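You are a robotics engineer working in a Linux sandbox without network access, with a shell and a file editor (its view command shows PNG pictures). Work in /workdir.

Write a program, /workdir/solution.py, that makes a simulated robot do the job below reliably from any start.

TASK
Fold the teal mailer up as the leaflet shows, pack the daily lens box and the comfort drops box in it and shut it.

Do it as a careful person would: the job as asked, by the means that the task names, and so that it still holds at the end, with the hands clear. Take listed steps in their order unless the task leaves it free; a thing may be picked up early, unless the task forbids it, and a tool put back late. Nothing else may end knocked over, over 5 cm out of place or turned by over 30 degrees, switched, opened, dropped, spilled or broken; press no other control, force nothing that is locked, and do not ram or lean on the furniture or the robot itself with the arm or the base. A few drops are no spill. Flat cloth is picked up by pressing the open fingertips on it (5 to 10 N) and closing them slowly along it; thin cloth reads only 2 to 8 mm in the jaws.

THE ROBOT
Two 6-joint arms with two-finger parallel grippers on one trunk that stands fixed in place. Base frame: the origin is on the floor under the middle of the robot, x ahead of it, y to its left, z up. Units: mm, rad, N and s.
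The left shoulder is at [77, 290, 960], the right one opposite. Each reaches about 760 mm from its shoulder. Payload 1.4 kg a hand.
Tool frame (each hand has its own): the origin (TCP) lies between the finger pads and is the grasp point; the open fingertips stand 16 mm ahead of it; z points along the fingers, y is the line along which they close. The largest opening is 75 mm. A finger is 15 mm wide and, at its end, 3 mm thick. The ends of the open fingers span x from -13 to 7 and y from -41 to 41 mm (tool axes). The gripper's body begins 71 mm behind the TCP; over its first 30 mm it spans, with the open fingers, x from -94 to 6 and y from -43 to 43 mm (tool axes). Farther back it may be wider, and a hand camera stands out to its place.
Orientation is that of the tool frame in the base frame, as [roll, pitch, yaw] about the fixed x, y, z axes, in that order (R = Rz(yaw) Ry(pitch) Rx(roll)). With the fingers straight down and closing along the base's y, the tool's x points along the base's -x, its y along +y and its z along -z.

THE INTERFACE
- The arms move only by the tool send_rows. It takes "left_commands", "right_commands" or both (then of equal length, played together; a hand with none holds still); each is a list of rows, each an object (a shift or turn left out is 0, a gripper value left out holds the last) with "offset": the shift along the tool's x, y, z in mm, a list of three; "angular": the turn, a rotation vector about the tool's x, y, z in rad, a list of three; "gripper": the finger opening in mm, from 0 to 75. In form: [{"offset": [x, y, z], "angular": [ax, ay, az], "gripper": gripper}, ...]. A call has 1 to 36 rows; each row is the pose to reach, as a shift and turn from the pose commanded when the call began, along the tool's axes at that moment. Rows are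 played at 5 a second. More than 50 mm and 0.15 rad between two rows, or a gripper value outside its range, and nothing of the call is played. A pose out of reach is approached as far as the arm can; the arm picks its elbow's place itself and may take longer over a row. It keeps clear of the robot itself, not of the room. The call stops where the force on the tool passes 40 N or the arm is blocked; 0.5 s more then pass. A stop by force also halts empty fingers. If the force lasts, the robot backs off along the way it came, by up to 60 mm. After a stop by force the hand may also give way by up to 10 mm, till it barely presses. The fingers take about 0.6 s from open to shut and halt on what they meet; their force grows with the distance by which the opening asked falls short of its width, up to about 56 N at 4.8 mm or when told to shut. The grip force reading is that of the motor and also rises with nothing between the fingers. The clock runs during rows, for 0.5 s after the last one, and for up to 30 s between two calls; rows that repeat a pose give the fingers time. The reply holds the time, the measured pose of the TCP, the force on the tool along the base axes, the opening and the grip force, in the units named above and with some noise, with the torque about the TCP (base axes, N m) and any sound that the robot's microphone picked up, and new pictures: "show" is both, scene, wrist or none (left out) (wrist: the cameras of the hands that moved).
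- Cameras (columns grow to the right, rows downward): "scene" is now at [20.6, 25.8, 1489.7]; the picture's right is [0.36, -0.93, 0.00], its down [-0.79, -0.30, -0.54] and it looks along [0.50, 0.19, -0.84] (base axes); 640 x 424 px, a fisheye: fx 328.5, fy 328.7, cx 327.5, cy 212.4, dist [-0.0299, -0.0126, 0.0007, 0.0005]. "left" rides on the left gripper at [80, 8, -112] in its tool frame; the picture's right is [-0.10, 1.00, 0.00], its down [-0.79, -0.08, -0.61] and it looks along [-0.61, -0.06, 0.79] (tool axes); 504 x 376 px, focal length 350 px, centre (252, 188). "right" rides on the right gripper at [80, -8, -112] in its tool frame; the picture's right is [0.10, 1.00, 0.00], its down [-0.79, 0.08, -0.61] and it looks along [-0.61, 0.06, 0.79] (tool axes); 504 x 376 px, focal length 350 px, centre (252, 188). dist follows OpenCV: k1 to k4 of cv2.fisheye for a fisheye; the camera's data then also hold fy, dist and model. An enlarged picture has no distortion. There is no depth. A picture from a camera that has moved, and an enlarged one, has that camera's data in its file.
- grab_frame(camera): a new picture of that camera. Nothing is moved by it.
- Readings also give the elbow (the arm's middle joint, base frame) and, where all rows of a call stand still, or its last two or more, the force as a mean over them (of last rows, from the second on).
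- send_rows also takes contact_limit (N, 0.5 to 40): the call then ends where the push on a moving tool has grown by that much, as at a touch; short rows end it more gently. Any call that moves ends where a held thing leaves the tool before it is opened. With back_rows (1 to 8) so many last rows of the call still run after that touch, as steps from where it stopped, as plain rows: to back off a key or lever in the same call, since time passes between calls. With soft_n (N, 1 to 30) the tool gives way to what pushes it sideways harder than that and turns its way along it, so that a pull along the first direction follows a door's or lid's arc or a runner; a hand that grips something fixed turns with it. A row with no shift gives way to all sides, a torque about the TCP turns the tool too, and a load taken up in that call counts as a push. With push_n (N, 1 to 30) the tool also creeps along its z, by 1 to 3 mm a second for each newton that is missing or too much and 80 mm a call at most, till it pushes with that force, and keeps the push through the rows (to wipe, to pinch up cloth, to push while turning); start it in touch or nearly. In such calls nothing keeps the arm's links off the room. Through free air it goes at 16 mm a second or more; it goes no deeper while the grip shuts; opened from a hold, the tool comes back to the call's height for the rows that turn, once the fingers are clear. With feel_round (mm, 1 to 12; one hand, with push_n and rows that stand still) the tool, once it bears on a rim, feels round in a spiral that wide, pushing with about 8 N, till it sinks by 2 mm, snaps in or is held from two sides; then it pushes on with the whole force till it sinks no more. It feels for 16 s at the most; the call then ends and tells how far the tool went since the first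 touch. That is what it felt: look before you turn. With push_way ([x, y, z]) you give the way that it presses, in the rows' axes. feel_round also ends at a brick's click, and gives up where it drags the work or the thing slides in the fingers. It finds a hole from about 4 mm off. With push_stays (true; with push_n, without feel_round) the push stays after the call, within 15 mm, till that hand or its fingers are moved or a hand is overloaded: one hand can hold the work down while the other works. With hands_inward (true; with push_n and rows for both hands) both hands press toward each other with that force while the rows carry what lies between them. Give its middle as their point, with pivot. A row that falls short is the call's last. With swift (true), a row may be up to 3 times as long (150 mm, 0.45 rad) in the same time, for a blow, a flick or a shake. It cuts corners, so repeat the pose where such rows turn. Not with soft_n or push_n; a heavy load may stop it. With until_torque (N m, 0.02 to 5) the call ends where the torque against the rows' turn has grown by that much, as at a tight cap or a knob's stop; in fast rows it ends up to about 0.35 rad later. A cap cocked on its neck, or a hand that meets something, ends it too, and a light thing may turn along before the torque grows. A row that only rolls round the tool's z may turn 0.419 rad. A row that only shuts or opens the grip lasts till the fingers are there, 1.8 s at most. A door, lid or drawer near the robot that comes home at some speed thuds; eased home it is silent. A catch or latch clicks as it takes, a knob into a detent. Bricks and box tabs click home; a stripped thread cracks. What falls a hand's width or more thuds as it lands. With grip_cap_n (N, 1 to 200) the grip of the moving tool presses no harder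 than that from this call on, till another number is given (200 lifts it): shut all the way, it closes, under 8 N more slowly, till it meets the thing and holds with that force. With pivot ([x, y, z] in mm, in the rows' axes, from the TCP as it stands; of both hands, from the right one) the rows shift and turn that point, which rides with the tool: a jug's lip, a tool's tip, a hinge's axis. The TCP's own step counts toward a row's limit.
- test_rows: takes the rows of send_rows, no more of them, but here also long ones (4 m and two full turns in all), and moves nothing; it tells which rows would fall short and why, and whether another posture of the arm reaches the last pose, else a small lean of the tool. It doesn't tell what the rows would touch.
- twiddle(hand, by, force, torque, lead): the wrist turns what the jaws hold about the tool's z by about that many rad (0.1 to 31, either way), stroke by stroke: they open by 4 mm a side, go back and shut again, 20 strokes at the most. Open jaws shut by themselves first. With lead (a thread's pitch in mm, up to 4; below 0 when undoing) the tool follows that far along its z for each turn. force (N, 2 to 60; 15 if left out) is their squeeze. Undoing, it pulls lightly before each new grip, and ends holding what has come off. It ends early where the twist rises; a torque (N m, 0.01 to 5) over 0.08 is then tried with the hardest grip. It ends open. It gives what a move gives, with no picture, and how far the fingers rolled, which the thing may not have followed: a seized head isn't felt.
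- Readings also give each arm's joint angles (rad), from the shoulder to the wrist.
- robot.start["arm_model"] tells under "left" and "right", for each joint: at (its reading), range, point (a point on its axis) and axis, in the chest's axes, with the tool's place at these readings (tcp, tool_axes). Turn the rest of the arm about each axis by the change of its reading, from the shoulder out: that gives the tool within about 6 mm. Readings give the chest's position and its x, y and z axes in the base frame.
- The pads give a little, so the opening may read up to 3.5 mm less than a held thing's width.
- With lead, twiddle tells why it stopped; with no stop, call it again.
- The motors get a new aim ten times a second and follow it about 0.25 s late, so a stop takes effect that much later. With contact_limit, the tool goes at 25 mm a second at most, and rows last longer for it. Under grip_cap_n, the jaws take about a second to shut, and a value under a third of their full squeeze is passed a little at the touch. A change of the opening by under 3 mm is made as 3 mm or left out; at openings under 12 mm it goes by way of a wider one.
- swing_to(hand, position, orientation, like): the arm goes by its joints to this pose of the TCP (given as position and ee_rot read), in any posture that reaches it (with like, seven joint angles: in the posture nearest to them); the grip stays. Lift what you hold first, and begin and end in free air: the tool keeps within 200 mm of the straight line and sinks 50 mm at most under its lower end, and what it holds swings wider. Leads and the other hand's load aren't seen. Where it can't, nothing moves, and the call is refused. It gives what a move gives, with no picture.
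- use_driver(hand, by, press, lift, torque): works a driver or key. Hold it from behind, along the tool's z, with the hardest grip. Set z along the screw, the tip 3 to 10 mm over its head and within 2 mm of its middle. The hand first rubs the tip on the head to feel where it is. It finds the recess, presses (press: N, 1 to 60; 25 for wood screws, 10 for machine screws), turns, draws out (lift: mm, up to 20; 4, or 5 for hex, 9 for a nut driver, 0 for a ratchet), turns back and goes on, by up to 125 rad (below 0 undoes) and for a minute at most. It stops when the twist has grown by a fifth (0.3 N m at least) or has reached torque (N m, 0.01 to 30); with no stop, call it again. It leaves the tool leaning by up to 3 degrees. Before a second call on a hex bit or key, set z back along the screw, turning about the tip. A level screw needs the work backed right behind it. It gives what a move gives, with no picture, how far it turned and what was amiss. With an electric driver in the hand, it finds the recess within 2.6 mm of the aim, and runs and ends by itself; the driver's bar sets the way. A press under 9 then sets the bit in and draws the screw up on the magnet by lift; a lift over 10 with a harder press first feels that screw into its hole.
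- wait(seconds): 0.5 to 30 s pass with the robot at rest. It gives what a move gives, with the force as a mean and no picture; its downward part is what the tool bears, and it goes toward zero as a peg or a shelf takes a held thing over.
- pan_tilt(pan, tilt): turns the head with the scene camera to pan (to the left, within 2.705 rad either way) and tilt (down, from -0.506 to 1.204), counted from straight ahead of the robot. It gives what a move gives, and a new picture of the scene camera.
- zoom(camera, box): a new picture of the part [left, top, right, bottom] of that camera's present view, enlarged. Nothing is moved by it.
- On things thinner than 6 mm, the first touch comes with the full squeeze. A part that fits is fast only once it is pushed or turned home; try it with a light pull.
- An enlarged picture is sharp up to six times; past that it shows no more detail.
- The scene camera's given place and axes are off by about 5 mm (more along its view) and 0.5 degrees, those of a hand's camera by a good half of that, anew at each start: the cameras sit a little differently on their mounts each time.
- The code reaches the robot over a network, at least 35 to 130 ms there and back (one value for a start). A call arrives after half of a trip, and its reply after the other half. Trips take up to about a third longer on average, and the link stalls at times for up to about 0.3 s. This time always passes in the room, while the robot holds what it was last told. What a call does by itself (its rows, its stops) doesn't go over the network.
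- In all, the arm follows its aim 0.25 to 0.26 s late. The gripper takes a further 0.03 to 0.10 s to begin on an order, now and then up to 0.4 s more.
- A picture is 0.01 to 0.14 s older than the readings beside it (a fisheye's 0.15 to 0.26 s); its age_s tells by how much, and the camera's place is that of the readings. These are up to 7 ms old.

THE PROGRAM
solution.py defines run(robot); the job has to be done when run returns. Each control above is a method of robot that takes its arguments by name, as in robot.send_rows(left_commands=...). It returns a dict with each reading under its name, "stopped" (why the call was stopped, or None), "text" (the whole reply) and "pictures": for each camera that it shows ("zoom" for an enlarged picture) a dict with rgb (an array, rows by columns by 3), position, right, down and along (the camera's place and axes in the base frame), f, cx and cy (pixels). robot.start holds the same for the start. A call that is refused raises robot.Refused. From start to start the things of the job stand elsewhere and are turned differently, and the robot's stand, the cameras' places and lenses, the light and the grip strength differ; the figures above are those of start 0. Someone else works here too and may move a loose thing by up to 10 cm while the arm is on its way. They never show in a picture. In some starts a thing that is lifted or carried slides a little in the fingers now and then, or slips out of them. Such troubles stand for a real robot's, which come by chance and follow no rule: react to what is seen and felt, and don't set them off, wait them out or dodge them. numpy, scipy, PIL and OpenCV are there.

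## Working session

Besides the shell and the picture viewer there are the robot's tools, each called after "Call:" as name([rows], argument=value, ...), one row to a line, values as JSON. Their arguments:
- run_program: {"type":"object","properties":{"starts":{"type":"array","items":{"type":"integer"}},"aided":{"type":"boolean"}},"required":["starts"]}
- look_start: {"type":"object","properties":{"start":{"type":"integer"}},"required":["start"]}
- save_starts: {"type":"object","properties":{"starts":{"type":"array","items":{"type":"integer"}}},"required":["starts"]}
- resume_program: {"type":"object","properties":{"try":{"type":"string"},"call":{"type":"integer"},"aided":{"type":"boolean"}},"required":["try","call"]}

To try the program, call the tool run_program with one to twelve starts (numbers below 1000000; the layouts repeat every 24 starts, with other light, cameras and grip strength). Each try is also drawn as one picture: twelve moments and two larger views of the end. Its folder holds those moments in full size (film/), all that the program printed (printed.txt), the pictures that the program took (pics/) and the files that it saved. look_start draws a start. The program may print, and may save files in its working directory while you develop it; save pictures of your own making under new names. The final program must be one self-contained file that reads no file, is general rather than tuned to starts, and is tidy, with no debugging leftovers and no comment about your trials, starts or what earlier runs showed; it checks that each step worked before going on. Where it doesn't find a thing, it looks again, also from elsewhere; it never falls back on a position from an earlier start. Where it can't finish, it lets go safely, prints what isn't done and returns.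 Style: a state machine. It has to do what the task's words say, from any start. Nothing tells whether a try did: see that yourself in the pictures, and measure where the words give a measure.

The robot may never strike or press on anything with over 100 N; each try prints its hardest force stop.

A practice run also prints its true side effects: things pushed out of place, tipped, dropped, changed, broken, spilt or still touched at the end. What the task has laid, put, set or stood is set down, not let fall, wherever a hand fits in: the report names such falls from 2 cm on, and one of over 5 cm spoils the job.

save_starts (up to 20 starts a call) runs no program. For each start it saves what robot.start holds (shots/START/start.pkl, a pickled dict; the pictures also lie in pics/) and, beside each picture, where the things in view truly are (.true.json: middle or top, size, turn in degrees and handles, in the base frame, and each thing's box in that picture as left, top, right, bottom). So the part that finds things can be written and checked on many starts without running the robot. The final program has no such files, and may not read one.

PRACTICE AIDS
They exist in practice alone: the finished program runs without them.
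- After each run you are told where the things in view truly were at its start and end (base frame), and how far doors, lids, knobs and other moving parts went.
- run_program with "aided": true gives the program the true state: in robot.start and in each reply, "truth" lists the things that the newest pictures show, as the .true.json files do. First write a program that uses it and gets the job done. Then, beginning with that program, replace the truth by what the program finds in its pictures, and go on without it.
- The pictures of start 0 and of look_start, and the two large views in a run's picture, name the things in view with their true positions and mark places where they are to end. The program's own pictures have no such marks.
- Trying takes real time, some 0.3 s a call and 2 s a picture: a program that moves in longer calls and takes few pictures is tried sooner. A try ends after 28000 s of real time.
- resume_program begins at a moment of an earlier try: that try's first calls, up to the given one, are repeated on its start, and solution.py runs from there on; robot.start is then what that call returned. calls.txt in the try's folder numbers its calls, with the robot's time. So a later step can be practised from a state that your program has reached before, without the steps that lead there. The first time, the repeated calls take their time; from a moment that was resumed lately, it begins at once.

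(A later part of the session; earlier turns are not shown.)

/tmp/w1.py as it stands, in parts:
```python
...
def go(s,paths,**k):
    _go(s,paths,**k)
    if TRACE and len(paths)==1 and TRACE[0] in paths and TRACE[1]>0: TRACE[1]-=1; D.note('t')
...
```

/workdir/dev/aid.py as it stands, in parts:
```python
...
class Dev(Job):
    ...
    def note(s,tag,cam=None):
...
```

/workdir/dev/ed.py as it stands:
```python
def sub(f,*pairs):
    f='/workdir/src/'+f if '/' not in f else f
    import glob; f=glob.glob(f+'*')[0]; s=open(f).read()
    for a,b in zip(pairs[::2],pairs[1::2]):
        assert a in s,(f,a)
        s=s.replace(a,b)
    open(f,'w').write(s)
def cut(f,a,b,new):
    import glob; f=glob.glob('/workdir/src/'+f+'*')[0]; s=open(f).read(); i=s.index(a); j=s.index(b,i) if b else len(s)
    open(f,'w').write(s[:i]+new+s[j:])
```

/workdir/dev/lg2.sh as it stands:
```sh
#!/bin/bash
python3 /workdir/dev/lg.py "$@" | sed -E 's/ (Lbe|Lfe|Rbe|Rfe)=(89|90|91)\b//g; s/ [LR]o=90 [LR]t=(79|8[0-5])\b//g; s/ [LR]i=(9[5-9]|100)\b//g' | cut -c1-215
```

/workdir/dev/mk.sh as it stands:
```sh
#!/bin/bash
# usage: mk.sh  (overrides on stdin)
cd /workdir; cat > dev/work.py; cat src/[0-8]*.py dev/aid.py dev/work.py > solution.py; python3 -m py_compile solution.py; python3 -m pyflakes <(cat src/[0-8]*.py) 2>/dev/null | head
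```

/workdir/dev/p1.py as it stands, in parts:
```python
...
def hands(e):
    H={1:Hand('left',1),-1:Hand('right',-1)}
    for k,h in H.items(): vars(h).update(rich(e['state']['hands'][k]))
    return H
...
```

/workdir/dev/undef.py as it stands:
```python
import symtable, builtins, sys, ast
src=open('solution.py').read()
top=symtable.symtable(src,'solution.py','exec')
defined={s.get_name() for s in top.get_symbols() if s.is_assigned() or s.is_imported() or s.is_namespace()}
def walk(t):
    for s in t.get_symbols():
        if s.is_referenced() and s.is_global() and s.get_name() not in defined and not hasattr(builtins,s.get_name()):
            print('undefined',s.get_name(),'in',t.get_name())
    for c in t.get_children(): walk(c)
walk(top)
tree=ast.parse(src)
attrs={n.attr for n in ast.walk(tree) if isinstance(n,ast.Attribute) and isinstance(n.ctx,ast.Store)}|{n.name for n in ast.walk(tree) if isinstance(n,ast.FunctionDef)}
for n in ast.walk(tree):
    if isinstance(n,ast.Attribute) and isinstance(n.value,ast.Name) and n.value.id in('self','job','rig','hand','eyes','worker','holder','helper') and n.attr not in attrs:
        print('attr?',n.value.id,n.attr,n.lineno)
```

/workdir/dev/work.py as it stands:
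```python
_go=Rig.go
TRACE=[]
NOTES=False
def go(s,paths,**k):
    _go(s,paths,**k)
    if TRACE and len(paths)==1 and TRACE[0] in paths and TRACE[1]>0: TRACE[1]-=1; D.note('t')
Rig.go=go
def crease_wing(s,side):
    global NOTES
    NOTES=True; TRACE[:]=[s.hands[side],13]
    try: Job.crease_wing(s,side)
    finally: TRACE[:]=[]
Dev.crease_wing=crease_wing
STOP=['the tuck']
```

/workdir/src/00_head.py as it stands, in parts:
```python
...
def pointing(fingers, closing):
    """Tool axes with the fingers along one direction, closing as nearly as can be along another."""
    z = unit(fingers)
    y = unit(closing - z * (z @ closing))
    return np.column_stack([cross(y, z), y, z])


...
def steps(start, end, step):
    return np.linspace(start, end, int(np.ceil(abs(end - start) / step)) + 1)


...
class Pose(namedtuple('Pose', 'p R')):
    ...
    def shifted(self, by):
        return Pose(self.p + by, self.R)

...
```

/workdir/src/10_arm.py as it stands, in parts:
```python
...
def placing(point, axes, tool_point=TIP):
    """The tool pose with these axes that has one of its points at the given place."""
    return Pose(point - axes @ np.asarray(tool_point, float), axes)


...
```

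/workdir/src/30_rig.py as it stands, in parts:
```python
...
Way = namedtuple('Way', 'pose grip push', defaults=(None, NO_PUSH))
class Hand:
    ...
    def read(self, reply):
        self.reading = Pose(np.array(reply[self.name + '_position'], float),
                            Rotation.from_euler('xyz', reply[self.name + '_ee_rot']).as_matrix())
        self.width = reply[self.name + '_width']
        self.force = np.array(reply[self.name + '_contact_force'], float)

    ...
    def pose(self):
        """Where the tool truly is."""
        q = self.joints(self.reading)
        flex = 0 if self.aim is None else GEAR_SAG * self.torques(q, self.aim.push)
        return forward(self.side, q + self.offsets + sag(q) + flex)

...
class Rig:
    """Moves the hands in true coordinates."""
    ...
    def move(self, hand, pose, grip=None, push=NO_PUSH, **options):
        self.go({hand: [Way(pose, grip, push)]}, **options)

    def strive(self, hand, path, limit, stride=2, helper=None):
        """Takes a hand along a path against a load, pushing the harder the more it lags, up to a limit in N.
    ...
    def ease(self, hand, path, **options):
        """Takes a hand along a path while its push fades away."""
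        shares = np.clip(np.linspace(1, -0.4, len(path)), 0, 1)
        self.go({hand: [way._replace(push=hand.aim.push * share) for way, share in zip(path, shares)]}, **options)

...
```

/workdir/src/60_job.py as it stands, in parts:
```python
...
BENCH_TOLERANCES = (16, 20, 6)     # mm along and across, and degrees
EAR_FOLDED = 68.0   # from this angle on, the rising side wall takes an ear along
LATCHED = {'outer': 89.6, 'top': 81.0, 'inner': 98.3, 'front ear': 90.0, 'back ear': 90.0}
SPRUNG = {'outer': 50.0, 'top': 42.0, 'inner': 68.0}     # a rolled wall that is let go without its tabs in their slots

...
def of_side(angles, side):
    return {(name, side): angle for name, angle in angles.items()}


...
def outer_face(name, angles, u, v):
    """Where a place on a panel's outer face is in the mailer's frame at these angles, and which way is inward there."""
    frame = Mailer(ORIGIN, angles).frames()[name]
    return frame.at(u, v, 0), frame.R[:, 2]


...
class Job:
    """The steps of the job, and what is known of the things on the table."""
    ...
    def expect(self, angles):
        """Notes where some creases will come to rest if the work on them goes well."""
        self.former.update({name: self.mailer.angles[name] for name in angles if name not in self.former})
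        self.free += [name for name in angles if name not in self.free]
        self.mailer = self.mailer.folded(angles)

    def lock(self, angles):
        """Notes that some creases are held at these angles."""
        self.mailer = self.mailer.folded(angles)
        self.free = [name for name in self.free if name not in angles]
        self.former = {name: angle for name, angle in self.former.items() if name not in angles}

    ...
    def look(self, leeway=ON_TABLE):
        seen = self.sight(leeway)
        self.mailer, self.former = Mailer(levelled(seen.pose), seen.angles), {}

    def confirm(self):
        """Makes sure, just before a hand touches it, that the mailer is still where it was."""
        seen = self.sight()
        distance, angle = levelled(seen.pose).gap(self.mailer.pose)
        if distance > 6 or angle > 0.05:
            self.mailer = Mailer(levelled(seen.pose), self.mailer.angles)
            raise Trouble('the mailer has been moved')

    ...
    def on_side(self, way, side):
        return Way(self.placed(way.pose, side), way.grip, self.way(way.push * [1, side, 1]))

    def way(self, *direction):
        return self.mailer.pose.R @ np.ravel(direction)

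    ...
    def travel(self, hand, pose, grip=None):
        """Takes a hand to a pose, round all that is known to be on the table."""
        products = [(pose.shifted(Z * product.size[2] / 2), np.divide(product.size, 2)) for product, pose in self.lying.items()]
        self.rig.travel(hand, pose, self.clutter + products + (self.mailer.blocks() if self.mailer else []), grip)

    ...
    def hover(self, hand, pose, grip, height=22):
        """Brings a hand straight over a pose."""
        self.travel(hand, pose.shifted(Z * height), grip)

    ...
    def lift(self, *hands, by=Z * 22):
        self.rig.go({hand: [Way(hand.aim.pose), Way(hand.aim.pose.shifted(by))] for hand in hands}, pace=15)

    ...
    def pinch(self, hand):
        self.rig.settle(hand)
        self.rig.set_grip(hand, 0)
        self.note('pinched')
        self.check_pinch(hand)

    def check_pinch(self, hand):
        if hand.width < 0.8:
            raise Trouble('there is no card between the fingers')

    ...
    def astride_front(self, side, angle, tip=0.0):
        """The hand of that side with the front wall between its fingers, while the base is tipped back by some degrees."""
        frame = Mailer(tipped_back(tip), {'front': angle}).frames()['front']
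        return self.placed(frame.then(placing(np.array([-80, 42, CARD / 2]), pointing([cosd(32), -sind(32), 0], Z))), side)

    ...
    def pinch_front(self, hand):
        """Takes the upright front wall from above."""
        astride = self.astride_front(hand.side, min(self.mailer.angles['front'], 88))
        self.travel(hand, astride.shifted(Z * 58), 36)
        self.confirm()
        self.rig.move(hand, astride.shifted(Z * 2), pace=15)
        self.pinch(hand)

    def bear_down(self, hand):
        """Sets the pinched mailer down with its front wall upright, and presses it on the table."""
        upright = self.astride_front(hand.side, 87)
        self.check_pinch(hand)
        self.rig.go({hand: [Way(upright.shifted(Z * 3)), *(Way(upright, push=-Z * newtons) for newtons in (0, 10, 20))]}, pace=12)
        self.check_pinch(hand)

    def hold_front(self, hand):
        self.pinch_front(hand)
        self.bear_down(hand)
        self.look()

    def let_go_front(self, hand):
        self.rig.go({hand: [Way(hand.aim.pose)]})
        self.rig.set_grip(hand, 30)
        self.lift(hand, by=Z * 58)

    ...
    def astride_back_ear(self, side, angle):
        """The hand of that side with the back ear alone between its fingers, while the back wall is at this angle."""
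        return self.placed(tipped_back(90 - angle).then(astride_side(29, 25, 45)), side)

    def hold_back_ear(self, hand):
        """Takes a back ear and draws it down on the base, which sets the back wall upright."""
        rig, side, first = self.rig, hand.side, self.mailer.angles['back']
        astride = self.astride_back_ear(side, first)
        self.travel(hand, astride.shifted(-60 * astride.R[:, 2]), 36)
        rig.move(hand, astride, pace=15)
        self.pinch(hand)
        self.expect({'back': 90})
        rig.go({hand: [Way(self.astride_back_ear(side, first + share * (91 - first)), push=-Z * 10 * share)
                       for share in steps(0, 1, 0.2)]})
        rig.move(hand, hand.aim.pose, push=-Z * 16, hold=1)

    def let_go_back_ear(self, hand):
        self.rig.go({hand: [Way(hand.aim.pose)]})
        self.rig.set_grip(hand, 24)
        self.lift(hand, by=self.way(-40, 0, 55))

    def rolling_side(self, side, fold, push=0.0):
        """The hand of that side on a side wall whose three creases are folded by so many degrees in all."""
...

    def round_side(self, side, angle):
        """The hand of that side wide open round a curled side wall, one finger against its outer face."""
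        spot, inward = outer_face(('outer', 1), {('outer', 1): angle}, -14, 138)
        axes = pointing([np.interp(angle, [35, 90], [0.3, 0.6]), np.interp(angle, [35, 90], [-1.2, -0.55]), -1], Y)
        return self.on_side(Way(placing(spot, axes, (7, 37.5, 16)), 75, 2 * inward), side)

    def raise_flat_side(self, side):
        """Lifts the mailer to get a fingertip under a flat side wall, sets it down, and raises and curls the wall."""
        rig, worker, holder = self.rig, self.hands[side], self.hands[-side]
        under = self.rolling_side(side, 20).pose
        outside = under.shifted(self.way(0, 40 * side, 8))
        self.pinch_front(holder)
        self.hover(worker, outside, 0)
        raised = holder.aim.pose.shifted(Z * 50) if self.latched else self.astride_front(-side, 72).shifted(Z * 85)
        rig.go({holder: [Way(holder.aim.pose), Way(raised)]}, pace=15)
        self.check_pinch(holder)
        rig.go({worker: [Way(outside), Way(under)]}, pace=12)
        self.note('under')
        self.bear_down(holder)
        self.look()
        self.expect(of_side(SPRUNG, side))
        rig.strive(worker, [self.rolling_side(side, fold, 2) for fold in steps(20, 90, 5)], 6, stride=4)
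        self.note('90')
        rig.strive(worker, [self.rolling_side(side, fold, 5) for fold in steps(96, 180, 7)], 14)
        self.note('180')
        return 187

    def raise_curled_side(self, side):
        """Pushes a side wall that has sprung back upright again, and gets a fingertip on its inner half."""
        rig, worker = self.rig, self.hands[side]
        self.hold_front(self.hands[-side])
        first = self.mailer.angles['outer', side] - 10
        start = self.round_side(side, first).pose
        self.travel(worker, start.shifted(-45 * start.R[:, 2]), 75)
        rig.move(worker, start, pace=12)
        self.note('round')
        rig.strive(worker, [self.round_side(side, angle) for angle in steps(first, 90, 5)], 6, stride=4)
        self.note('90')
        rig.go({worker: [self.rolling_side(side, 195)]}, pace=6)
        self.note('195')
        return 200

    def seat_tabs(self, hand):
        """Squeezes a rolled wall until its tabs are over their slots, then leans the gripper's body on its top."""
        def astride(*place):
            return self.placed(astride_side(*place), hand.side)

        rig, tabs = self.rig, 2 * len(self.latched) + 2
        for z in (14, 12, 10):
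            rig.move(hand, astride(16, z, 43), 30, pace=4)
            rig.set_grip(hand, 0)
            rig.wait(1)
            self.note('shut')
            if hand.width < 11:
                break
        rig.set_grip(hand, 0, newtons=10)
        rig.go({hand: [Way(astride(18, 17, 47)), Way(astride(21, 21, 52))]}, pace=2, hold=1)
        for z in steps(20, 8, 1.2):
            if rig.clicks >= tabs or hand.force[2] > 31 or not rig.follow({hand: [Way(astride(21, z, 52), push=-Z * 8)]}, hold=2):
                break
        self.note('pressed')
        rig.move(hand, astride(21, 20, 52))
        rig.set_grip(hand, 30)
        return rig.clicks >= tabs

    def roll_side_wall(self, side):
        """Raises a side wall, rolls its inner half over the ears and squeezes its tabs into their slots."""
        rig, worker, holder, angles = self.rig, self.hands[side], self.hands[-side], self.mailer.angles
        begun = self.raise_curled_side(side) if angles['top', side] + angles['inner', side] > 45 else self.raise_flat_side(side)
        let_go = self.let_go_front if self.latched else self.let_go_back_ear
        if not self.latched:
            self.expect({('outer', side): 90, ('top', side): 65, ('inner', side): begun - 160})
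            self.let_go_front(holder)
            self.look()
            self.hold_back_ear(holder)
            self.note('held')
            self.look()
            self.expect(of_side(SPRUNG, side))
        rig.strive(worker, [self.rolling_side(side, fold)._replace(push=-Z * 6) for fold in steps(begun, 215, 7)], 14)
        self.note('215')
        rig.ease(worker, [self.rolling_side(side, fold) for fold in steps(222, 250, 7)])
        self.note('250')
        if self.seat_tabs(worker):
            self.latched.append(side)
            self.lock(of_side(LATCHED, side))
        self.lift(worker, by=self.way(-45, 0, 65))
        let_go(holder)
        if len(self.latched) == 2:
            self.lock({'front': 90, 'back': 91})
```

View /tmp/v1.png

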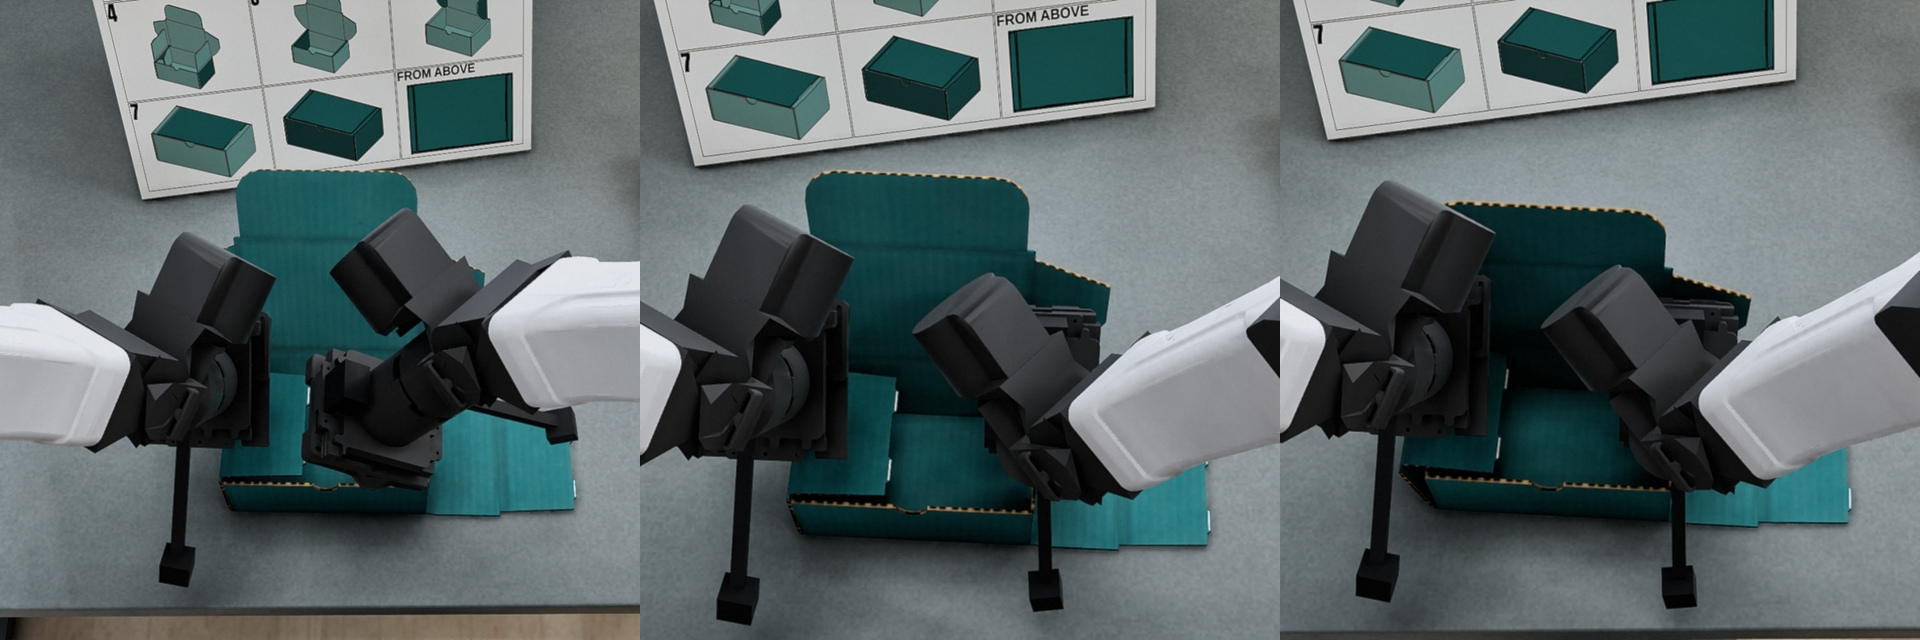

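```bash
cd /workdir && grep -n '^@\|^Step' runs/073_start16/log.txt | head -40 && cat > /tmp/e1.py <<'E'
exec(open('/workdir/dev/ed.py').read())
cut('60','    def hold_back_ear(self, hand):','    def let_go_back_ear','''    def over_back_ear(self, hand):
        astride = self.astride_back_ear(hand.side, self.mailer.angles['back'])
        self.travel(hand, astride.shifted(-60 * astride.R[:, 2]), 36)

    def hold_back_ear(self, hand):
        """Takes the back ear that the hand is over, and holds the mailer down by it."""
        self.rig.move(hand, self.astride_back_ear(hand.side, self.mailer.angles['back']), pace=15)
        self.pinch(hand)
        self.draw_ear_down(hand)

    def draw_ear_down(self, hand):
        """Draws a pinched back ear down on the base, which sets the back wall upright."""
        first = self.mailer.angles['back']
        self.expect({'back': 90})
        self.rig.go({hand: [Way(self.astride_back_ear(hand.side, first + share * (91 - first)), push=-Z * 10 * share)
                            for share in steps(0, 1, 0.2)]})
        self.rig.move(hand, hand.aim.pose, push=-Z * 16, hold=1)
        self.note('held')
        self.look()

''')
cut('60','    def round_side(self, side, angle):','    def raise_flat_side','''    def round_side(self, side, angle, curl=0.0):
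        """The hand of that side round a curled side wall: one finger keeps it at this angle, the other curls it (0 to 1)."""
        spot, inward = outer_face(('outer', 1), {('outer', 1): angle}, -14 + 26 * curl, 138 - 25 * curl)
        forward, across = (np.interp(angle, [35, 90], row) for row in ([0.3, 0.6], [1.2, 0.55]))
        axes, grip = pointing([forward + 0.3 * curl, across * (curl - 1), -1], Y), 75 - 50 * curl
        return self.on_side(Way(placing(spot, axes, (7, grip / 2, 16)), grip, 2 * inward - 3 * curl * Z), side)

''')
cut('60','    def raise_flat_side','    def seat_tabs','''    def raise_flat_side(self, side):
        """Lifts the mailer to get a fingertip under a flat side wall, sets it down, and raises and curls the wall."""
        rig, worker, holder = self.rig, self.hands[side], self.hands[-side]
        under = self.rolling_side(side, 20).pose
        outside = under.shifted(self.way(0, 40 * side, 8))
        self.pinch_front(holder)
        self.hover(worker, outside, 0)
        raised = holder.aim.pose.shifted(Z * 50) if self.latched else self.astride_front(-side, 72).shifted(Z * 85)
        rig.go({holder: [Way(holder.aim.pose), Way(raised)]}, pace=15)
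        self.check_pinch(holder)
        rig.go({worker: [Way(outside), Way(under)]}, pace=12)
        self.note('under')
        self.bear_down(holder)
        self.look()
        self.expect(of_side(SPRUNG, side))
        rig.strive(worker, [self.rolling_side(side, fold, 2) for fold in steps(20, 90, 5)], 6, stride=4)
        self.note('90')
        rig.strive(worker, [self.rolling_side(side, fold, 5) for fold in steps(96, 180, 7)], 14)
        self.note('180')

    def set_back_upright(self, side):
        """While one hand keeps the first side wall curled, the other goes from the front wall to a back ear."""
        rig, worker, holder = self.rig, self.hands[side], self.hands[-side]
        self.expect({('outer', side): 90, ('top', side): 65, ('inner', side): 27})
        self.let_go_front(holder)
        self.look()
        self.over_back_ear(holder)
        self.hold_back_ear(holder)
        if self.mailer.angles['back'] < UPRIGHT:    # give the other back ear more room under the curled wall
            rig.ease(worker, [self.rolling_side(side, fold) for fold in steps(180, 150, 6)])
            self.note('eased')
            self.draw_ear_down(holder)
            rig.strive(worker, [self.rolling_side(side, fold, 5) for fold in steps(152, 180, 7)], 14)
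            self.note('again')
        self.expect(of_side(SPRUNG, side))

    def roll_flat_side(self, side):
        """Rolls a side wall that lies flat until it is between the fingers."""
        rig, worker = self.rig, self.hands[side]
        self.raise_flat_side(side)
        if not self.latched:
            self.set_back_upright(side)
        rig.strive(worker, [self.rolling_side(side, fold)._replace(push=-Z * 6) for fold in steps(187, 215, 7)], 14)
        self.note('215')
        rig.ease(worker, [self.rolling_side(side, fold) for fold in steps(222, 250, 7)])
        self.note('250')

    def roll_curled_side(self, side):
        """Rolls a side wall that has sprung back until it is between the fingers."""
        rig, worker, holder = self.rig, self.hands[side], self.hands[-side]
        if self.latched:
            self.hold_front(holder)
        else:
            self.over_back_ear(holder)
            self.confirm()
            self.hold_back_ear(holder)
        first = self.mailer.angles['outer', side] - 10
        start = self.round_side(side, first).pose
        self.travel(worker, start.shifted(-45 * start.R[:, 2]), 75)
        rig.move(worker, start, pace=12)
        self.note('round')
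        rig.strive(worker, [self.round_side(side, angle) for angle in steps(first, 90, 5)], 6, stride=4)
        self.note('90')
        rig.strive(worker, [self.round_side(side, 90, curl) for curl in steps(0.1, 1, 0.08)], 8)
        self.note('curled')

''')
cut('60','    def roll_side_wall',None,'''    def roll_side_wall(self, side):
        """Raises a side wall, rolls its inner half over the ears and squeezes its tabs into their slots."""
        worker, holder, angles = self.hands[side], self.hands[-side], self.mailer.angles
        roll = self.roll_curled_side if angles['top', side] + angles['inner', side] > 45 else self.roll_flat_side
        let_go = self.let_go_front if self.latched else self.let_go_back_ear
        roll(side)
        if self.seat_tabs(worker):
            self.latched.append(side)
            self.lock(of_side(LATCHED, side))
        self.lift(worker, by=self.way(-45, 0, 65))
        let_go(holder)
        if len(self.latched) == 2:
            self.lock({'front': 90, 'back': 91})
''')
sub('60',"EAR_FOLDED = 68.0   # from this angle on, the rising side wall takes an ear along\n","EAR_FOLDED = 68.0   # from this angle on, the rising side wall takes an ear along\nUPRIGHT = 84.0      # and from this one on, the back wall lets a side wall be latched\n")
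E
python3 /tmp/e1.py && python3 dev/undef.py | tail -5; cat /tmp/w1.py; cat dev/lg.py
```

```text
1:@0 [0] t=0.0
2:Step: survey the table
11:@131 [9] t=102.0
12:Step: lay the daily lens box aside
17:@166 [17] t=126.3
18:Step: lay the comfort drops box aside
23:@209 [25] t=156.1
24:Step: raise the back wall
32:@289 [35] t=233.5
33:Step: bring the mailer within reach
39:@324 [43] t=261.8
40:Step: raise the front wall
43:@364 [48] t=306.7
44:Step: fold the front wall up
47:@429 [53] t=368.8
48:Step: fold the back wall up
51:@464 [58] t=416.4
52:Step: fold the left ears in
56:@551 [64] t=502.1
57:Step: fold the right ears in
61:@638 [70] t=586.0
62:Step: roll the left side wall in
70:@766 [80] t=681.8
71:Step: roll the left side wall in
82:@852 [89] t=747.8
83:Step: bring the mailer within reach
86:@881 [94] t=773.5
87:Step: roll the left side wall in
103:@967 [108] t=839.3
104:Step: roll the left side wall in
115:@1053 [117] t=905.2
116:Step: bring the mailer within reach
119:@1082 [122] t=930.4
attr? self p 108
attr? self p 111
attr? self p 104
attr? self R 111
attr? self R 108
_go=Rig.go
TRACE=[]
def go(s,paths,**k):
    _go(s,paths,**k)
    if TRACE and len(paths)==1 and TRACE[0] in paths and TRACE[1]>0: TRACE[1]-=1; D.note('t')
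Rig.go=go
def crease_ears(s,side):
    TRACE[:]=[s.hands[side],13]
    try: Job.crease_ears(s,side)
    finally: TRACE[:]=[]
Dev.crease_ears=crease_ears
STOP=None
RESUME=('070_start15',)
import sys,re
# lg.py run [from] [to] : compact log; plain looks are left out
L=open(f'/workdir/runs/{sys.argv[1]}/log.txt').read().splitlines(); a=sys.argv[2] if len(sys.argv)>2 else ''; b=sys.argv[3] if len(sys.argv)>3 else None
on=False; last=None; at=''
for l in L:
    if l[:1]=='@': at=l; continue
    if a in l: on=True
    if on and b and b in l: print(at,l); break
    l=re.sub(' +',' ',l).replace('[ ','[').strip()
    if l[:5]=='Step:': l=at+' '+l[6:].upper()
    if 'look' in l[:14]:
        l=re.sub(r' [lr] e\[.*','',l); m=re.search(r'q([\d.]+) M\((\S+),(\S+)\) y(\S+)(?: err\((\S+),(\S+)\) (\S+) t(\d+))?',l); v=[float(x or 0) for x in m.groups()]
        bad=[w for w in l[m.end():].split() if '/' in w and abs(eval(w.split('=')[1].replace('/','-(')+')'))>5]
        same=last and v[0]>0.72 and max(abs(v[i]-last[i]) for i in (1,2,4,5))<2.5 and abs(v[6])<1.2 and v[7]<2 and bad_last==[w.split('=')[0] for w in bad]
        if same: continue
        last=v; bad_last=[w.split('=')[0] for w in bad]; l=l[:m.end()]+' '+' '.join(bad)
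    if on: print(l[:230])
```

```bash
cd /workdir && (cat dev/inject.py; cat <<'E'
ACTIVE[:]=['seat2']
_go=Rig.go
TRACE=[]
def go(s,paths,**k):
    _go(s,paths,**k)
    if TRACE and len(paths)==1 and TRACE[0] in paths and TRACE[0].aim.grip and TRACE[0].aim.grip<74: D.note('t')
Rig.go=go
def roll_curled_side(s,side):
    TRACE[:]=[s.hands[side]]
    try: Job.roll_curled_side(s,side)
    finally: TRACE[:]=[]
Dev.roll_curled_side=roll_curled_side
STOP=['bend the lid back']
RESUME=('073_start16',)
E
) | dev/mk.sh
```

```text
(no output)
```

Call:
resume_program(try="073_start16", call=766, aided=true)

```text
start 16: the program ran to its end; ended at 871 s after 284 calls; force stops 0; side effects: none; picture: runs/074_start16/film.png
truly, at the start (base frame, mm): teal mailer middle [440.0, 99.0, 741.0], turned -114.0 degrees; daily lens box middle [381.0, 443.0, 750.0], turned -119.0 degrees; teal mailer inside top [444.0, 97.0, 743.0], turned -114.0 degrees; comfort drops box middle [381.0, -283.0, 749.0], turned 98.0 degrees; teal mailer left front ear middle [407.0, 232.0, 741.0], turned to -0.0 degrees (shut 90.0, open 0.0); teal mailer front wall middle [362.0, 133.0, 741.0], turned to 0.0 degrees (shut 90.0, open 0.0); teal mailer right front ear middle [319.0, 33.0, 741.0], turned to -0.0 degrees (shut 90.0, open 0.0); teal mailer right inner wall middle [363.0, -74.0, 741.0], turned to 0.0 degrees (shut 90.0, open 0.0); teal mailer right wall top middle [377.0, -43.0, 741.0], turned to 0.0 degrees (shut 90.0, open 0.0); teal mailer left outer wall middle [488.0, 208.0, 741.0], turned to -0.0 degrees (shut 90.0, open 0.0); teal mailer right outer wall middle [391.0, -11.0, 741.0], turned to -0.0 degrees (shut 90.0, open 0.0); teal mailer left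 wall top middle [503.0, 240.0, 741.0], turned to 0.0 degrees (shut 90.0, open 0.0); teal mailer left inner wall middle [516.0, 272.0, 741.0], turned to 0.0 degrees (shut 90.0, open 0.0); teal mailer right back ear middle [473.0, -35.0, 741.0], turned to 0.0 degrees (shut 90.0, open 0.0); teal mailer left back ear middle [561.0, 164.0, 741.0], turned to 0.0 degrees (shut 90.0, open 0.0); teal mailer back wall middle [518.0, 64.0, 741.0], turned to -0.0 degrees (shut 90.0, open 0.0)
truly, at the end (base frame, mm): teal mailer middle [389.0, 50.0, 741.0], turned -93.0 degrees; daily lens box middle [346.0, 452.0, 750.0], turned -180.0 degrees; teal mailer inside top [393.0, 49.0, 743.0], turned -93.0 degrees; comfort drops box middle [336.0, -333.0, 749.0], turned 179.0 degrees; teal mailer left lid wing middle [450.0, 147.0, 857.0], turned to 0.0 degrees (shut 90.0, open 0.0); teal mailer left wall top middle [394.0, 135.0, 805.0], turned to 79.8 degrees (shut 90.0, open 0.0); teal mailer left front ear middle [363.0, 136.0, 772.0], turned to 89.5 degrees (shut 90.0, open 0.0); teal mailer left outer wall middle [394.0, 138.0, 773.0], turned to 89.6 degrees (shut 90.0, open 0.0); orange t-shirt middle [602.0, 537.0, 768.0], its own corners (two of the hem, then the upper outer ends) [[539.0, 555.0, 742.0], [568.0, 468.0, 742.0], [598.0, 441.0, 741.0], [558.0, 619.0, 741.0]], the middle of its top edge [702.0, 516.0, 742.0], 20% lying open; teal mailer left inner wall middle [393.0, 131.0, 775.0], turned to 99.4 degrees (shut 90.0, open 0.0); teal mailer left back ear middle [424.0, 133.0, 772.0], turned to 89.5 degrees (shut 90.0, open 0.0); mailing box middle [655.0, -388.0, 770.0], turned 12.0 degrees; teal mailer front wall middle [335.0, 52.0, 773.0], turned to 89.1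 degrees (shut 90.0, open 0.0); teal mailer tuck flap middle [446.0, 47.0, 937.0], turned to -0.0 degrees (shut 90.0, open 0.0)
truly, parts that move: teal mailer left front ear turns from 90 (shut) to 0 (open) degrees: -0 at the start, -23.3 to 160.2 on the way, 89.5 at the end; teal mailer front wall turns from 90 (shut) to 0 (open) degrees: 0 at the start, -3.4 to 144.8 on the way, 89.1 at the end; teal mailer right front ear turns from 90 (shut) to 0 (open) degrees: -0 at the start, -23.3 to 151.5 on the way, 89.5 at the end; teal mailer right inner wall turns from 90 (shut) to 0 (open) degrees: 0 at the start, 0 to 105.2 on the way, 99 at the end; teal mailer right wall top turns from 90 (shut) to 0 (open) degrees: 0 at the start, 0 to 99.1 on the way, 80.3 at the end; teal mailer left outer wall turns from 90 (shut) to 0 (open) degrees: -0 at the start, -0 to 90.5 on the way, 89.6 at the end; teal mailer right outer wall turns from 90 (shut) to 0 (open) degrees: -0 at the start, -0 to 90.4 on the way, 89.6 at the end; teal mailer left wall top turns from 90 (shut) to 0 (open) degrees: 0 at the start, -0.2 to 80.8 on the way, 79.8 at the end
```

```bash
cd /workdir && dev/lg2.sh 074_start16
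```

```text
resumed (np.float64(1.300000000000182), '073_start16', 80)
@766 [0] t=682.6 ROLL THE LEFT SIDE WALL IN
[1] look q0.92 M(391,51) y-2 err(10,-0) 0.8 t0 Li=63/70
. pinched r e[1 1 1] F[-1 -1 0] w2.2
[2] held: M(381,52,742) y-3 t0 Lbe=87 Rfe=88 Rw=2 back=90 front=86 | r e[1 0 -2] F[-4 -1 25] w2.2 P[0 0 -16]
[3] look q0.86 M(391,50) y-3 err(10,-2) -0.0 t0 
[4] round: M(381,52,742) y-3 t0 Lbe=87 Li=70 Lo=51 Lt=42 Rfe=88 Rw=2 back=91 | l e[-3 -2 -1] F[0 0 2] w74.8 r e[1 0 -2] F[-4 -2 24] w2.2 P[0 0 -16]
[5] 90: M(381,51,742) y-3 t0 Li=70 Lo=88 Lt=42 Rfe=88 Rw=2 front=86 | l e[1 2 -1] F[2 0 -2] w74.8 P[0 -1 0] r e[2 0 -2] F[-4 -2 23] w2.2 P[0 0 -16]
[6] t: M(380,51,742) y-2 t0 Li=70 Lo=90 Lt=42 Rfe=88 Rw=2 back=91 front=86 | l e[-4 0 -1] F[-1 2 2] w66.1 P[0 -2 -1] r e[2 0 -1] F[-5 -1 24] w2.2 P[0 0 -16]
[7] t: M(380,51,742) y-2 t0 Li=70 Lo=90 Lt=42 Rfe=88 Rw=2 back=91 front=86 | l e[-5 -1 -3] F[-1 2 3] w59.4 P[0 -2 -1] r e[2 0 -1] F[-5 -2 24] w2.2 P[0 0 -16]
[8] t: M(381,51,742) y-2 t0 Li=75 Lo=90 Lt=44 Rfe=88 Rw=2 back=91 front=86 | l e[-3 0 -3] F[-3 3 2] w51.5 P[1 -2 -1] r e[2 0 -1] F[-5 -1 23] w2.2 P[0 0 -16]
[9] t: M(381,51,742) y-3 t0 Li=81 Lo=90 Lt=48 Rfe=88 Rw=2 back=91 | l e[-3 0 0] F[-2 2 0] w43.7 P[1 -1 -1] r e[2 0 -1] F[-4 -1 24] w2.2 P[0 0 -16]
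[10] t: M(382,52,742) y-3 t0 Li=89 Lo=90 Lt=53 Rfe=88 Rw=2 back=91 | l e[-1 0 -1] F[-3 2 1] w36.1 P[1 -2 -2] r e[2 0 -1] F[-4 -2 24] w2.2 P[0 0 -16]
[11] t: M(382,52,742) y-3 t0 Lo=90 Lt=57 Rfe=88 Rw=2 back=91 | l e[-2 0 -1] F[-3 3 2] w28.6 P[1 -1 -2] r e[2 0 -1] F[-4 -2 25] w2.2 P[0 0 -16]
[12] t: M(383,52,742) y-4 t0 Li=101 Lo=90 Lt=59 Rfe=88 Rw=2 back=91 | l e[0 1 -1] F[-3 3 3] w23.8 P[1 -1 -2] r e[2 0 -1] F[-5 -2 24] w2.2 P[0 0 -16]
[13] t: M(383,52,742) y-4 t0 Li=101 Lo=90 Lt=59 Rfe=88 Rw=2 back=91 | l e[0 1 -1] F[-2 2 1] w23.8 P[1 -2 -1] r e[2 0 -1] F[-5 -2 25] w2.2 P[0 0 -16]
[14] t: M(383,52,742) y-4 t0 Li=101 Lo=90 Lt=59 Rfe=88 Rw=2 back=91 | l e[0 1 -1] F[0 4 -2] w23.8 P[1 -2 -1] r e[2 0 -1] F[-5 -2 24] w2.2 P[0 0 -16]
[15] curled: M(383,52,742) y-4 t0 Li=101 Lo=90 Lt=59 Rfe=88 Rw=2 back=91 | l e[0 1 -1] F[0 4 -2] w23.8 P[1 -2 -1] r e[2 0 -1] F[-5 -2 24] w2.2 P[0 0 -16]
[16] shut: M(383,52,742) y-4 t0 Li=116 Lo=90 Lt=64 Rfe=88 Rw=2 back=91 | l e[2 2 0] F[-3 3 4] w8.4 r e[2 0 -1] F[-3 -2 24] w2.2 P[0 0 -16]
SOUND ['heard: click, click']
[17] pressed: M(381,51,741) y-2 t0 Rfe=88 Rw=2 back=91 | l e[-1 0 0] F[-8 1 26] w9.2 P[0 0 -8] r e[3 0 -1] F[-2 -2 24] w2.2 P[0 0 -16]
[18] look q0.87 M(395,51) y-3 err(11,0) 0.4 t0 
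@867 [21] t=748.1 ROLL THE RIGHT SIDE WALL IN
. pinched l e[-1 0 0] F[2 -2 0] w2.2
[23] under: M(385,55,789) y-3 t1 Rfe=88 Ro=2 back=91 front=88 | l e[-2 3 -1] F[0 1 -2] w2.2 r e[-1 1 0] F[-2 -1 1] w0.0
[24] look q0.72 M(395,52) y-3 err(10,1) 0.0 t1 Ro=0/13 Rt=0/8 Ri=0/7
[26] 90: M(385,51,742) y-3 t1 Ri=5 Ro=85 Rt=5 Rw=2 front=88 | l e[-3 3 -3] F[0 0 28] w2.2 P[0 0 -20] r e[-1 -1 -2] F[-2 -2 0] w0.0 P[0 0 0]
[27] 180: M(385,51,742) y-3 t0 Ri=7 Rw=2 front=87 | l e[-3 3 -3] F[0 1 29] w2.2 P[0 0 -20] r e[-3 0 -2] F[2 1 2] w46.5 P[1 1 -4]
[28] 215: M(385,51,742) y-3 t0 Ri=26 Ro=88 Rt=98 Rw=2 front=87 | l e[-3 2 -3] F[-1 1 29] w2.2 P[0 0 -20] r e[0 1 -1] F[0 1 4] w43.7 P[1 -1 -3]
[29] 250: M(385,51,742) y-3 t0 Ri=55 Ro=90 Rt=98 back=91 front=87 | l e[-3 2 -3] F[-1 1 28] w2.2 P[0 0 -20] r e[-3 4 -1] F[-1 1 3] w30.2
FAULT seat2
[30] look q0.84 M(395,52) y-3 err(10,-0) 0.1 t0 Rt=17/57 Ri=64/26
@955 [33] t=809.1 ROLL THE RIGHT SIDE WALL IN
[34] look q0.86 M(395,52) y-3 err(10,0) 0.2 t0 Ri=63/26
. pinched l e[1 -1 1] F[-2 0 2] w2.2
[35] look q0.85 M(397,53) y-3 err(11,1) 0.7 t2 Rbe=94/88 Ri=63/26
[36] round: M(386,52,743) y-4 t2 Rbe=88 Rfe=88 Ri=29 Ro=55 Rt=67 Rw=2 front=90 | l e[2 -1 2] F[-2 1 24] w2.2 P[0 0 -14] r e[-3 -3 0] F[-2 -1 1] w74.8
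[37] 90: M(386,52,743) y-4 t2 Ri=26 Ro=90 Rt=57 Rw=2 front=90 | l e[2 -2 2] F[-2 3 24] w2.2 P[0 0 -14] r e[-1 0 0] F[-2 -4 2] w74.8 P[1 2 -2]
[38] t: M(387,52,742) y-3 t1 Ri=27 Ro=90 Rt=64 Rw=2 front=88 | l e[2 -2 2] F[-2 2 24] w2.2 P[0 0 -14] r e[-4 1 0] F[-3 -4 2] w66.6 P[0 2 -1]
[39] t: M(387,52,742) y-3 t0 Ri=31 Ro=90 Rt=71 Rw=2 front=88 | l e[2 -2 2] F[-2 3 24] w2.2 P[0 0 -14] r e[-4 0 0] F[-3 -5 2] w59.1 P[1 2 -1]
[40] t: M(387,52,742) y-3 t0 Ri=34 Rw=2 front=88 | l e[2 -2 2] F[-2 2 23] w2.2 P[0 0 -14] r e[-3 0 0] F[-2 -5 1] w51.5 P[2 2 -2]
[41] t: M(387,52,742) y-3 t0 Ri=38 Ro=90 Rt=90 Rw=2 front=88 | l e[2 -2 2] F[-2 1 24] w2.2 P[0 0 -14] r e[-2 -1 -1] F[-3 -3 3] w41.7 P[2 2 -3]
[42] t: M(387,52,742) y-3 t0 Ri=42 Ro=90 Rt=98 Rw=2 back=90 front=88 | l e[2 -2 2] F[-2 2 24] w2.2 P[0 0 -14] r e[-2 0 -2] F[-3 -4 2] w35.3 P[2 2 -4]
[43] t: M(387,52,742) y-3 t0 Ri=54 Ro=90 Rt=99 Rw=2 back=90 front=88 | l e[2 -2 2] F[-1 2 24] w2.2 P[0 0 -14] r e[-2 0 -2] F[-4 -4 3] w28.0 P[3 2 -4]
[44] t: M(387,52,742) y-3 t0 Ri=60 Ro=90 Rt=99 Rw=2 back=90 front=88 | l e[2 -1 2] F[0 2 24] w2.2 P[0 0 -14] r e[-2 0 -2] F[-3 -4 4] w24.4 P[3 2 -3]
[45] t: M(387,52,742) y-3 t0 Ri=60 Ro=90 Rt=99 Rw=2 back=90 front=88 | l e[2 -1 2] F[0 3 24] w2.2 P[0 0 -14] r e[-2 0 -2] F[-3 -2 2] w24.4 P[3 2 -3]
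[46] t: M(387,52,742) y-3 t0 Ri=60 Ro=90 Rt=99 Rw=2 back=90 front=88 | l e[2 -1 2] F[0 3 25] w2.2 P[0 0 -14] r e[-2 0 -2] F[-2 -1 1] w24.6 P[3 2 -3]
[47] curled: M(387,52,742) y-3 t0 Ri=60 Ro=90 Rt=99 Rw=2 back=90 front=88 | l e[2 -1 2] F[0 3 25] w2.2 P[0 0 -14] r e[-2 0 -2] F[-2 -1 1] w24.6 P[3 2 -3]
[48] shut: M(389,52,742) y-3 t0 Ri=105 Ro=90 Rt=75 back=89 front=87 | l e[3 -2 2] F[0 3 23] w2.2 P[0 0 -14] r e[4 -1 2] F[-1 1 4] w8.7
SOUND ['heard: click, click']
[49] pressed: M(389,52,743) y-3 t2 back=89 front=89 | l e[3 -2 2] F[-2 2 22] w2.2 P[0 0 -14] r e[0 2 -1] F[-1 -1 17] w9.0 P[0 0 -8]
[50] look q0.66 M(398,50) y-3 err(9,-0) 0.4 t0 
[51] look1 q0.65 M(398,50) y-3 err(9,-0) 0.4 t0 
[52] find daily none true (346,452,750) y-180 t0
end t=870.3
```

Call:
resume_program(try="073_start16", call=638, aided=true)

```text
start 16: the program ran to its end; ended at 822 s after 338 calls; force stops 0; side effects: none; picture: runs/075_start16/film.png
truly, at the start (base frame, mm): teal mailer middle [440.0, 99.0, 741.0], turned -114.0 degrees; daily lens box middle [381.0, 443.0, 750.0], turned -119.0 degrees; teal mailer inside top [444.0, 97.0, 743.0], turned -114.0 degrees; comfort drops box middle [381.0, -283.0, 749.0], turned 98.0 degrees; teal mailer left front ear middle [407.0, 232.0, 741.0], turned to -0.0 degrees (shut 90.0, open 0.0); teal mailer front wall middle [362.0, 133.0, 741.0], turned to 0.0 degrees (shut 90.0, open 0.0); teal mailer right front ear middle [319.0, 33.0, 741.0], turned to -0.0 degrees (shut 90.0, open 0.0); teal mailer right inner wall middle [363.0, -74.0, 741.0], turned to 0.0 degrees (shut 90.0, open 0.0); teal mailer right wall top middle [377.0, -43.0, 741.0], turned to 0.0 degrees (shut 90.0, open 0.0); teal mailer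 left outer wall middle [488.0, 208.0, 741.0], turned to -0.0 degrees (shut 90.0, open 0.0); teal mailer right outer wall middle [391.0, -11.0, 741.0], turned to -0.0 degrees (shut 90.0, open 0.0); teal mailer left wall top middle [503.0, 240.0, 741.0], turned to 0.0 degrees (shut 90.0, open 0.0); teal mailer left inner wall middle [516.0, 272.0, 741.0], turned to 0.0 degrees (shut 90.0, open 0.0); teal mailer right back ear middle [473.0, -35.0, 741.0], turned to 0.0 degrees (shut 90.0, open 0.0); teal mailer left back ear middle [561.0, 164.0, 741.0], turned to 0.0 degrees (shut 90.0, open 0.0); teal mailer back wall middle [518.0, 64.0, 741.0], turned to -0.0 degrees (shut 90.0, open 0.0)
truly, at the end (base frame, mm): teal mailer middle [383.0, 52.0, 741.0], turned -90.0 degrees; daily lens box middle [346.0, 452.0, 750.0], turned -180.0 degrees; teal mailer inside top [387.0, 52.0, 743.0], turned -90.0 degrees; comfort drops box middle [336.0, -333.0, 749.0], turned 179.0 degrees; teal mailer left lid wing middle [437.0, 152.0, 857.0], turned to 0.0 degrees (shut 90.0, open 0.0); teal mailer left wall top middle [382.0, 137.0, 805.0], turned to 80.7 degrees (shut 90.0, open 0.0); teal mailer left front ear middle [351.0, 136.0, 772.0], turned to 89.5 degrees (shut 90.0, open 0.0); teal mailer left outer wall middle [382.0, 140.0, 773.0], turned to 89.6 degrees (shut 90.0, open 0.0); teal mailer left inner wall middle [382.0, 133.0, 775.0], turned to 98.6 degrees (shut 90.0, open 0.0); orange t-shirt middle [602.0, 537.0, 768.0], its own corners (two of the hem, then the upper outer ends) [[539.0, 555.0, 742.0], [568.0, 468.0, 742.0], [598.0, 441.0, 741.0], [558.0, 619.0, 741.0]], the middle of its top edge [702.0, 516.0, 742.0], 20% lying open; teal mailer left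 back ear middle [413.0, 137.0, 772.0], turned to 89.5 degrees (shut 90.0, open 0.0); teal mailer tuck flap middle [439.0, 52.0, 937.0], turned to 0.0 degrees (shut 90.0, open 0.0); mailing box middle [655.0, -388.0, 770.0], turned 12.0 degrees
truly, parts that move: teal mailer left front ear turns from 90 (shut) to 0 (open) degrees: -0 at the start, -23.3 to 160.2 on the way, 89.5 at the end; teal mailer front wall turns from 90 (shut) to 0 (open) degrees: 0 at the start, -3.4 to 144.8 on the way, 89 at the end; teal mailer right front ear turns from 90 (shut) to 0 (open) degrees: -0 at the start, -23.3 to 151.5 on the way, 89.5 at the end; teal mailer right inner wall turns from 90 (shut) to 0 (open) degrees: 0 at the start, -0.1 to 110.6 on the way, 98.6 at the end; teal mailer right wall top turns from 90 (shut) to 0 (open) degrees: 0 at the start, 0 to 99.6 on the way, 80.7 at the end; teal mailer left outer wall turns from 90 (shut) to 0 (open) degrees: -0 at the start, -0 to 90.4 on the way, 89.6 at the end; teal mailer right outer wall turns from 90 (shut) to 0 (open) degrees: -0 at the start, -0 to 90.4 on the way, 89.6 at the end; teal mailer left wall top turns from 90 (shut) to 0 (open) degrees: 0 at the start, -0.2 to 98.7 on the way, 80.7 at the end
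```

```bash
cd /workdir && dev/lg2.sh 075_start16 | grep -v ' t: '
```

```text
resumed (np.float64(1.5000000000000568), '073_start16', 70)
@638 [0] t=586.9 ROLL THE LEFT SIDE WALL IN
[1] look q0.95 M(394,52) y-0 err(9,0) 0.6 t0 
. pinched r e[-1 2 0] F[2 0 0] w2.2
[2] under: M(382,50,807) y-1 t19 Lbe=86 Rbe=88 Rfe=88 back=64 front=54 | l e[-2 0 -1] F[3 1 -2] w0.0 r e[-1 -2 -1] F[2 1 -2] w2.2
[3] look q0.81 M(395,51) y-1 err(10,0) -0.1 t0 Lo=0/12 Lt=0/7 Li=0/6
[4] 90: M(385,51,742) y-1 t0 Lbe=87 Li=5 Lo=86 Lt=6 Rbe=88 Rfe=88 back=64 front=87 | l e[0 0 0] F[-2 2 0] w0.0 P[1 -2 -2] r e[-2 -2 -4] F[-2 -1 26] w2.2 P[0 0 -20]
[5] 180: M(385,52,741) y-1 t0 Lbe=99 Li=23 Lo=90 Lt=70 Rbe=88 Rfe=88 back=64 front=87 | l e[0 2 -1] F[0 0 5] w46.8 P[0 0 -3] r e[-2 -2 -4] F[-1 -2 27] w2.2 P[0 0 -20]
[6] look q0.86 M(395,52) y-1 err(10,1) 0.2 t0 Lbe=87/100 Lo=105/90 Li=28/22
. pinched l e[-1 1 -1] F[0 1 4] w46.8 P[0 0 -3] r e[-2 0 -1] F[0 1 -1] w2.2
[7] held: M(383,49,741) y-3 t0 Li=21 Lo=90 Lt=72 Rfe=88 Rw=2 back=87 | l e[-1 0 -1] F[0 1 3] w46.8 P[0 0 -3] r e[-3 -3 -2] F[-5 -2 25] w2.2 P[0 0 -16]
[8] look q0.84 M(392,49) y-3 err(9,0) -0.1 t0 Lo=104/90
[9] 215: M(383,49,742) y-3 t0 Li=24 Lo=90 Lt=99 Rfe=88 Rw=2 back=88 | l e[-1 0 -1] F[-2 0 2] w44.0 P[2 1 -4] r e[-3 -3 -2] F[-4 -3 24] w2.2 P[0 0 -16]
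[10] 250: M(383,49,742) y-3 t0 Li=55 Lo=90 Lt=99 Rfe=88 Rw=2 back=88 front=87 | l e[-3 -2 0] F[-1 -2 3] w30.5 r e[-3 -3 -2] F[-6 -3 25] w2.2 P[0 0 -16]
[11] shut: M(384,49,742) y-3 t0 Li=111 Lo=90 Lt=69 Rfe=88 Rw=2 back=86 | l e[2 0 1] F[-1 1 6] w8.4 r e[-1 -3 -1] F[-4 -3 24] w2.2 P[0 0 -16]
SOUND ['heard: click, click']
[12] pressed: M(382,48,741) y-2 t0 Rfe=88 Rw=2 back=87 | l e[-5 -3 -3] F[4 -1 15] w9.2 P[0 0 -8] r e[-1 -3 -1] F[-5 -4 25] w2.2 P[0 0 -16]
[13] look q0.89 M(415,60) y-13 err(10,1) -0.3 t0 
@768 [16] t=676.6 BRING THE MAILER WITHIN REACH
. pinched l e[-1 0 0] F[2 -1 0] w2.2
[18] look q0.91 M(389,49) y-0 err(10,0) -0.1 t0 
@795 [21] t=699.6 ROLL THE RIGHT SIDE WALL IN
. pinched l e[0 1 -1] F[-1 0 0] w2.2
[23] under: M(381,53,790) y0 t1 Rbe=77 Rfe=88 Ro=2 back=88 front=88 | l e[-1 3 -2] F[1 0 -1] w2.2 r e[-1 0 -1] F[2 -3 -3] w0.0
[24] look q0.75 M(391,50) y0 err(11,-1) 0.2 t1 Ro=0/12 Rt=0/7 Ri=0/6
[25] 90: M(380,51,742) y0 t1 Ri=5 Ro=84 Rt=5 Rw=2 front=88 | l e[-3 4 -3] F[0 0 25] w2.2 P[0 0 -20] r e[0 -2 0] F[2 0 0] w0.0 P[0 1 -1]
[26] 180: M(380,51,742) y0 t0 Ri=8 Rw=2 front=87 | l e[-2 4 -3] F[0 1 25] w2.2 P[0 0 -20] r e[-1 -2 -2] F[0 1 3] w46.8 P[0 0 -3]
[27] 215: M(380,51,742) y0 t0 Ri=28 Ro=90 Rt=99 Rw=2 front=87 | l e[-2 4 -3] F[0 0 24] w2.2 P[0 0 -20] r e[-2 2 -4] F[-1 1 1] w42.8 P[1 -1 -3]
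[28] 250: M(380,51,742) y0 t0 Ri=54 Ro=90 Rt=99 back=88 front=87 | l e[-2 4 -3] F[0 0 25] w2.2 P[0 0 -20] r e[-3 4 0] F[-1 2 2] w30.2
FAULT seat2
[29] look q0.80 M(389,51) y-0 err(10,0) 0.9 t0 Rt=17/57 Ri=64/25
@883 [32] t=760.8 ROLL THE RIGHT SIDE WALL IN
[33] look q0.82 M(389,52) y-0 err(10,1) 0.7 t0 Ri=63/25
. pinched l e[1 -1 0] F[-2 0 2] w2.2
[34] look q0.84 M(392,53) y-0 err(11,2) 0.7 t3 Ri=64/25
[35] round: M(381,51,744) y-1 t3 Rbe=88 Rfe=88 Ri=29 Ro=55 Rt=69 Rw=2 front=90 | l e[2 -1 2] F[0 0 23] w2.2 P[0 0 -15] r e[-2 -1 -1] F[-2 -2 2] w75.0
[36] 90: M(381,51,744) y-1 t3 Ri=25 Ro=89 Rt=58 Rw=2 front=90 | l e[2 -1 2] F[-2 1 24] w2.2 P[0 0 -15] r e[-1 -1 1] F[-3 -3 2] w75.0 P[0 1 -1]
[46] curled: M(382,52,742) y0 t0 Ri=60 Ro=90 Rt=99 Rw=2 back=88 front=87 | l e[2 -1 2] F[-1 1 22] w2.2 P[0 0 -15] r e[-2 0 -3] F[-2 0 2] w24.6 P[4 2 -4]
[47] shut: M(383,52,741) y0 t0 Ri=110 Ro=90 Rt=70 back=87 front=87 | l e[3 -1 2] F[-1 3 23] w2.2 P[0 0 -15] r e[3 1 3] F[-2 -2 4] w8.7
SOUND ['heard: click, click']
[48] pressed: M(383,52,743) y0 t2 back=88 front=88 | l e[3 -2 2] F[0 2 23] w2.2 P[0 0 -15] r e[-1 3 -2] F[-1 -3 17] w9.2 P[0 0 -8]
[49] look q0.66 M(392,52) y1 err(9,-0) 0.7 t0 
[50] look1 q0.68 M(392,52) y1 err(9,-0) 0.8 t0 
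[51] find daily none true (346,452,750) y-180 t0
end t=821.4
```

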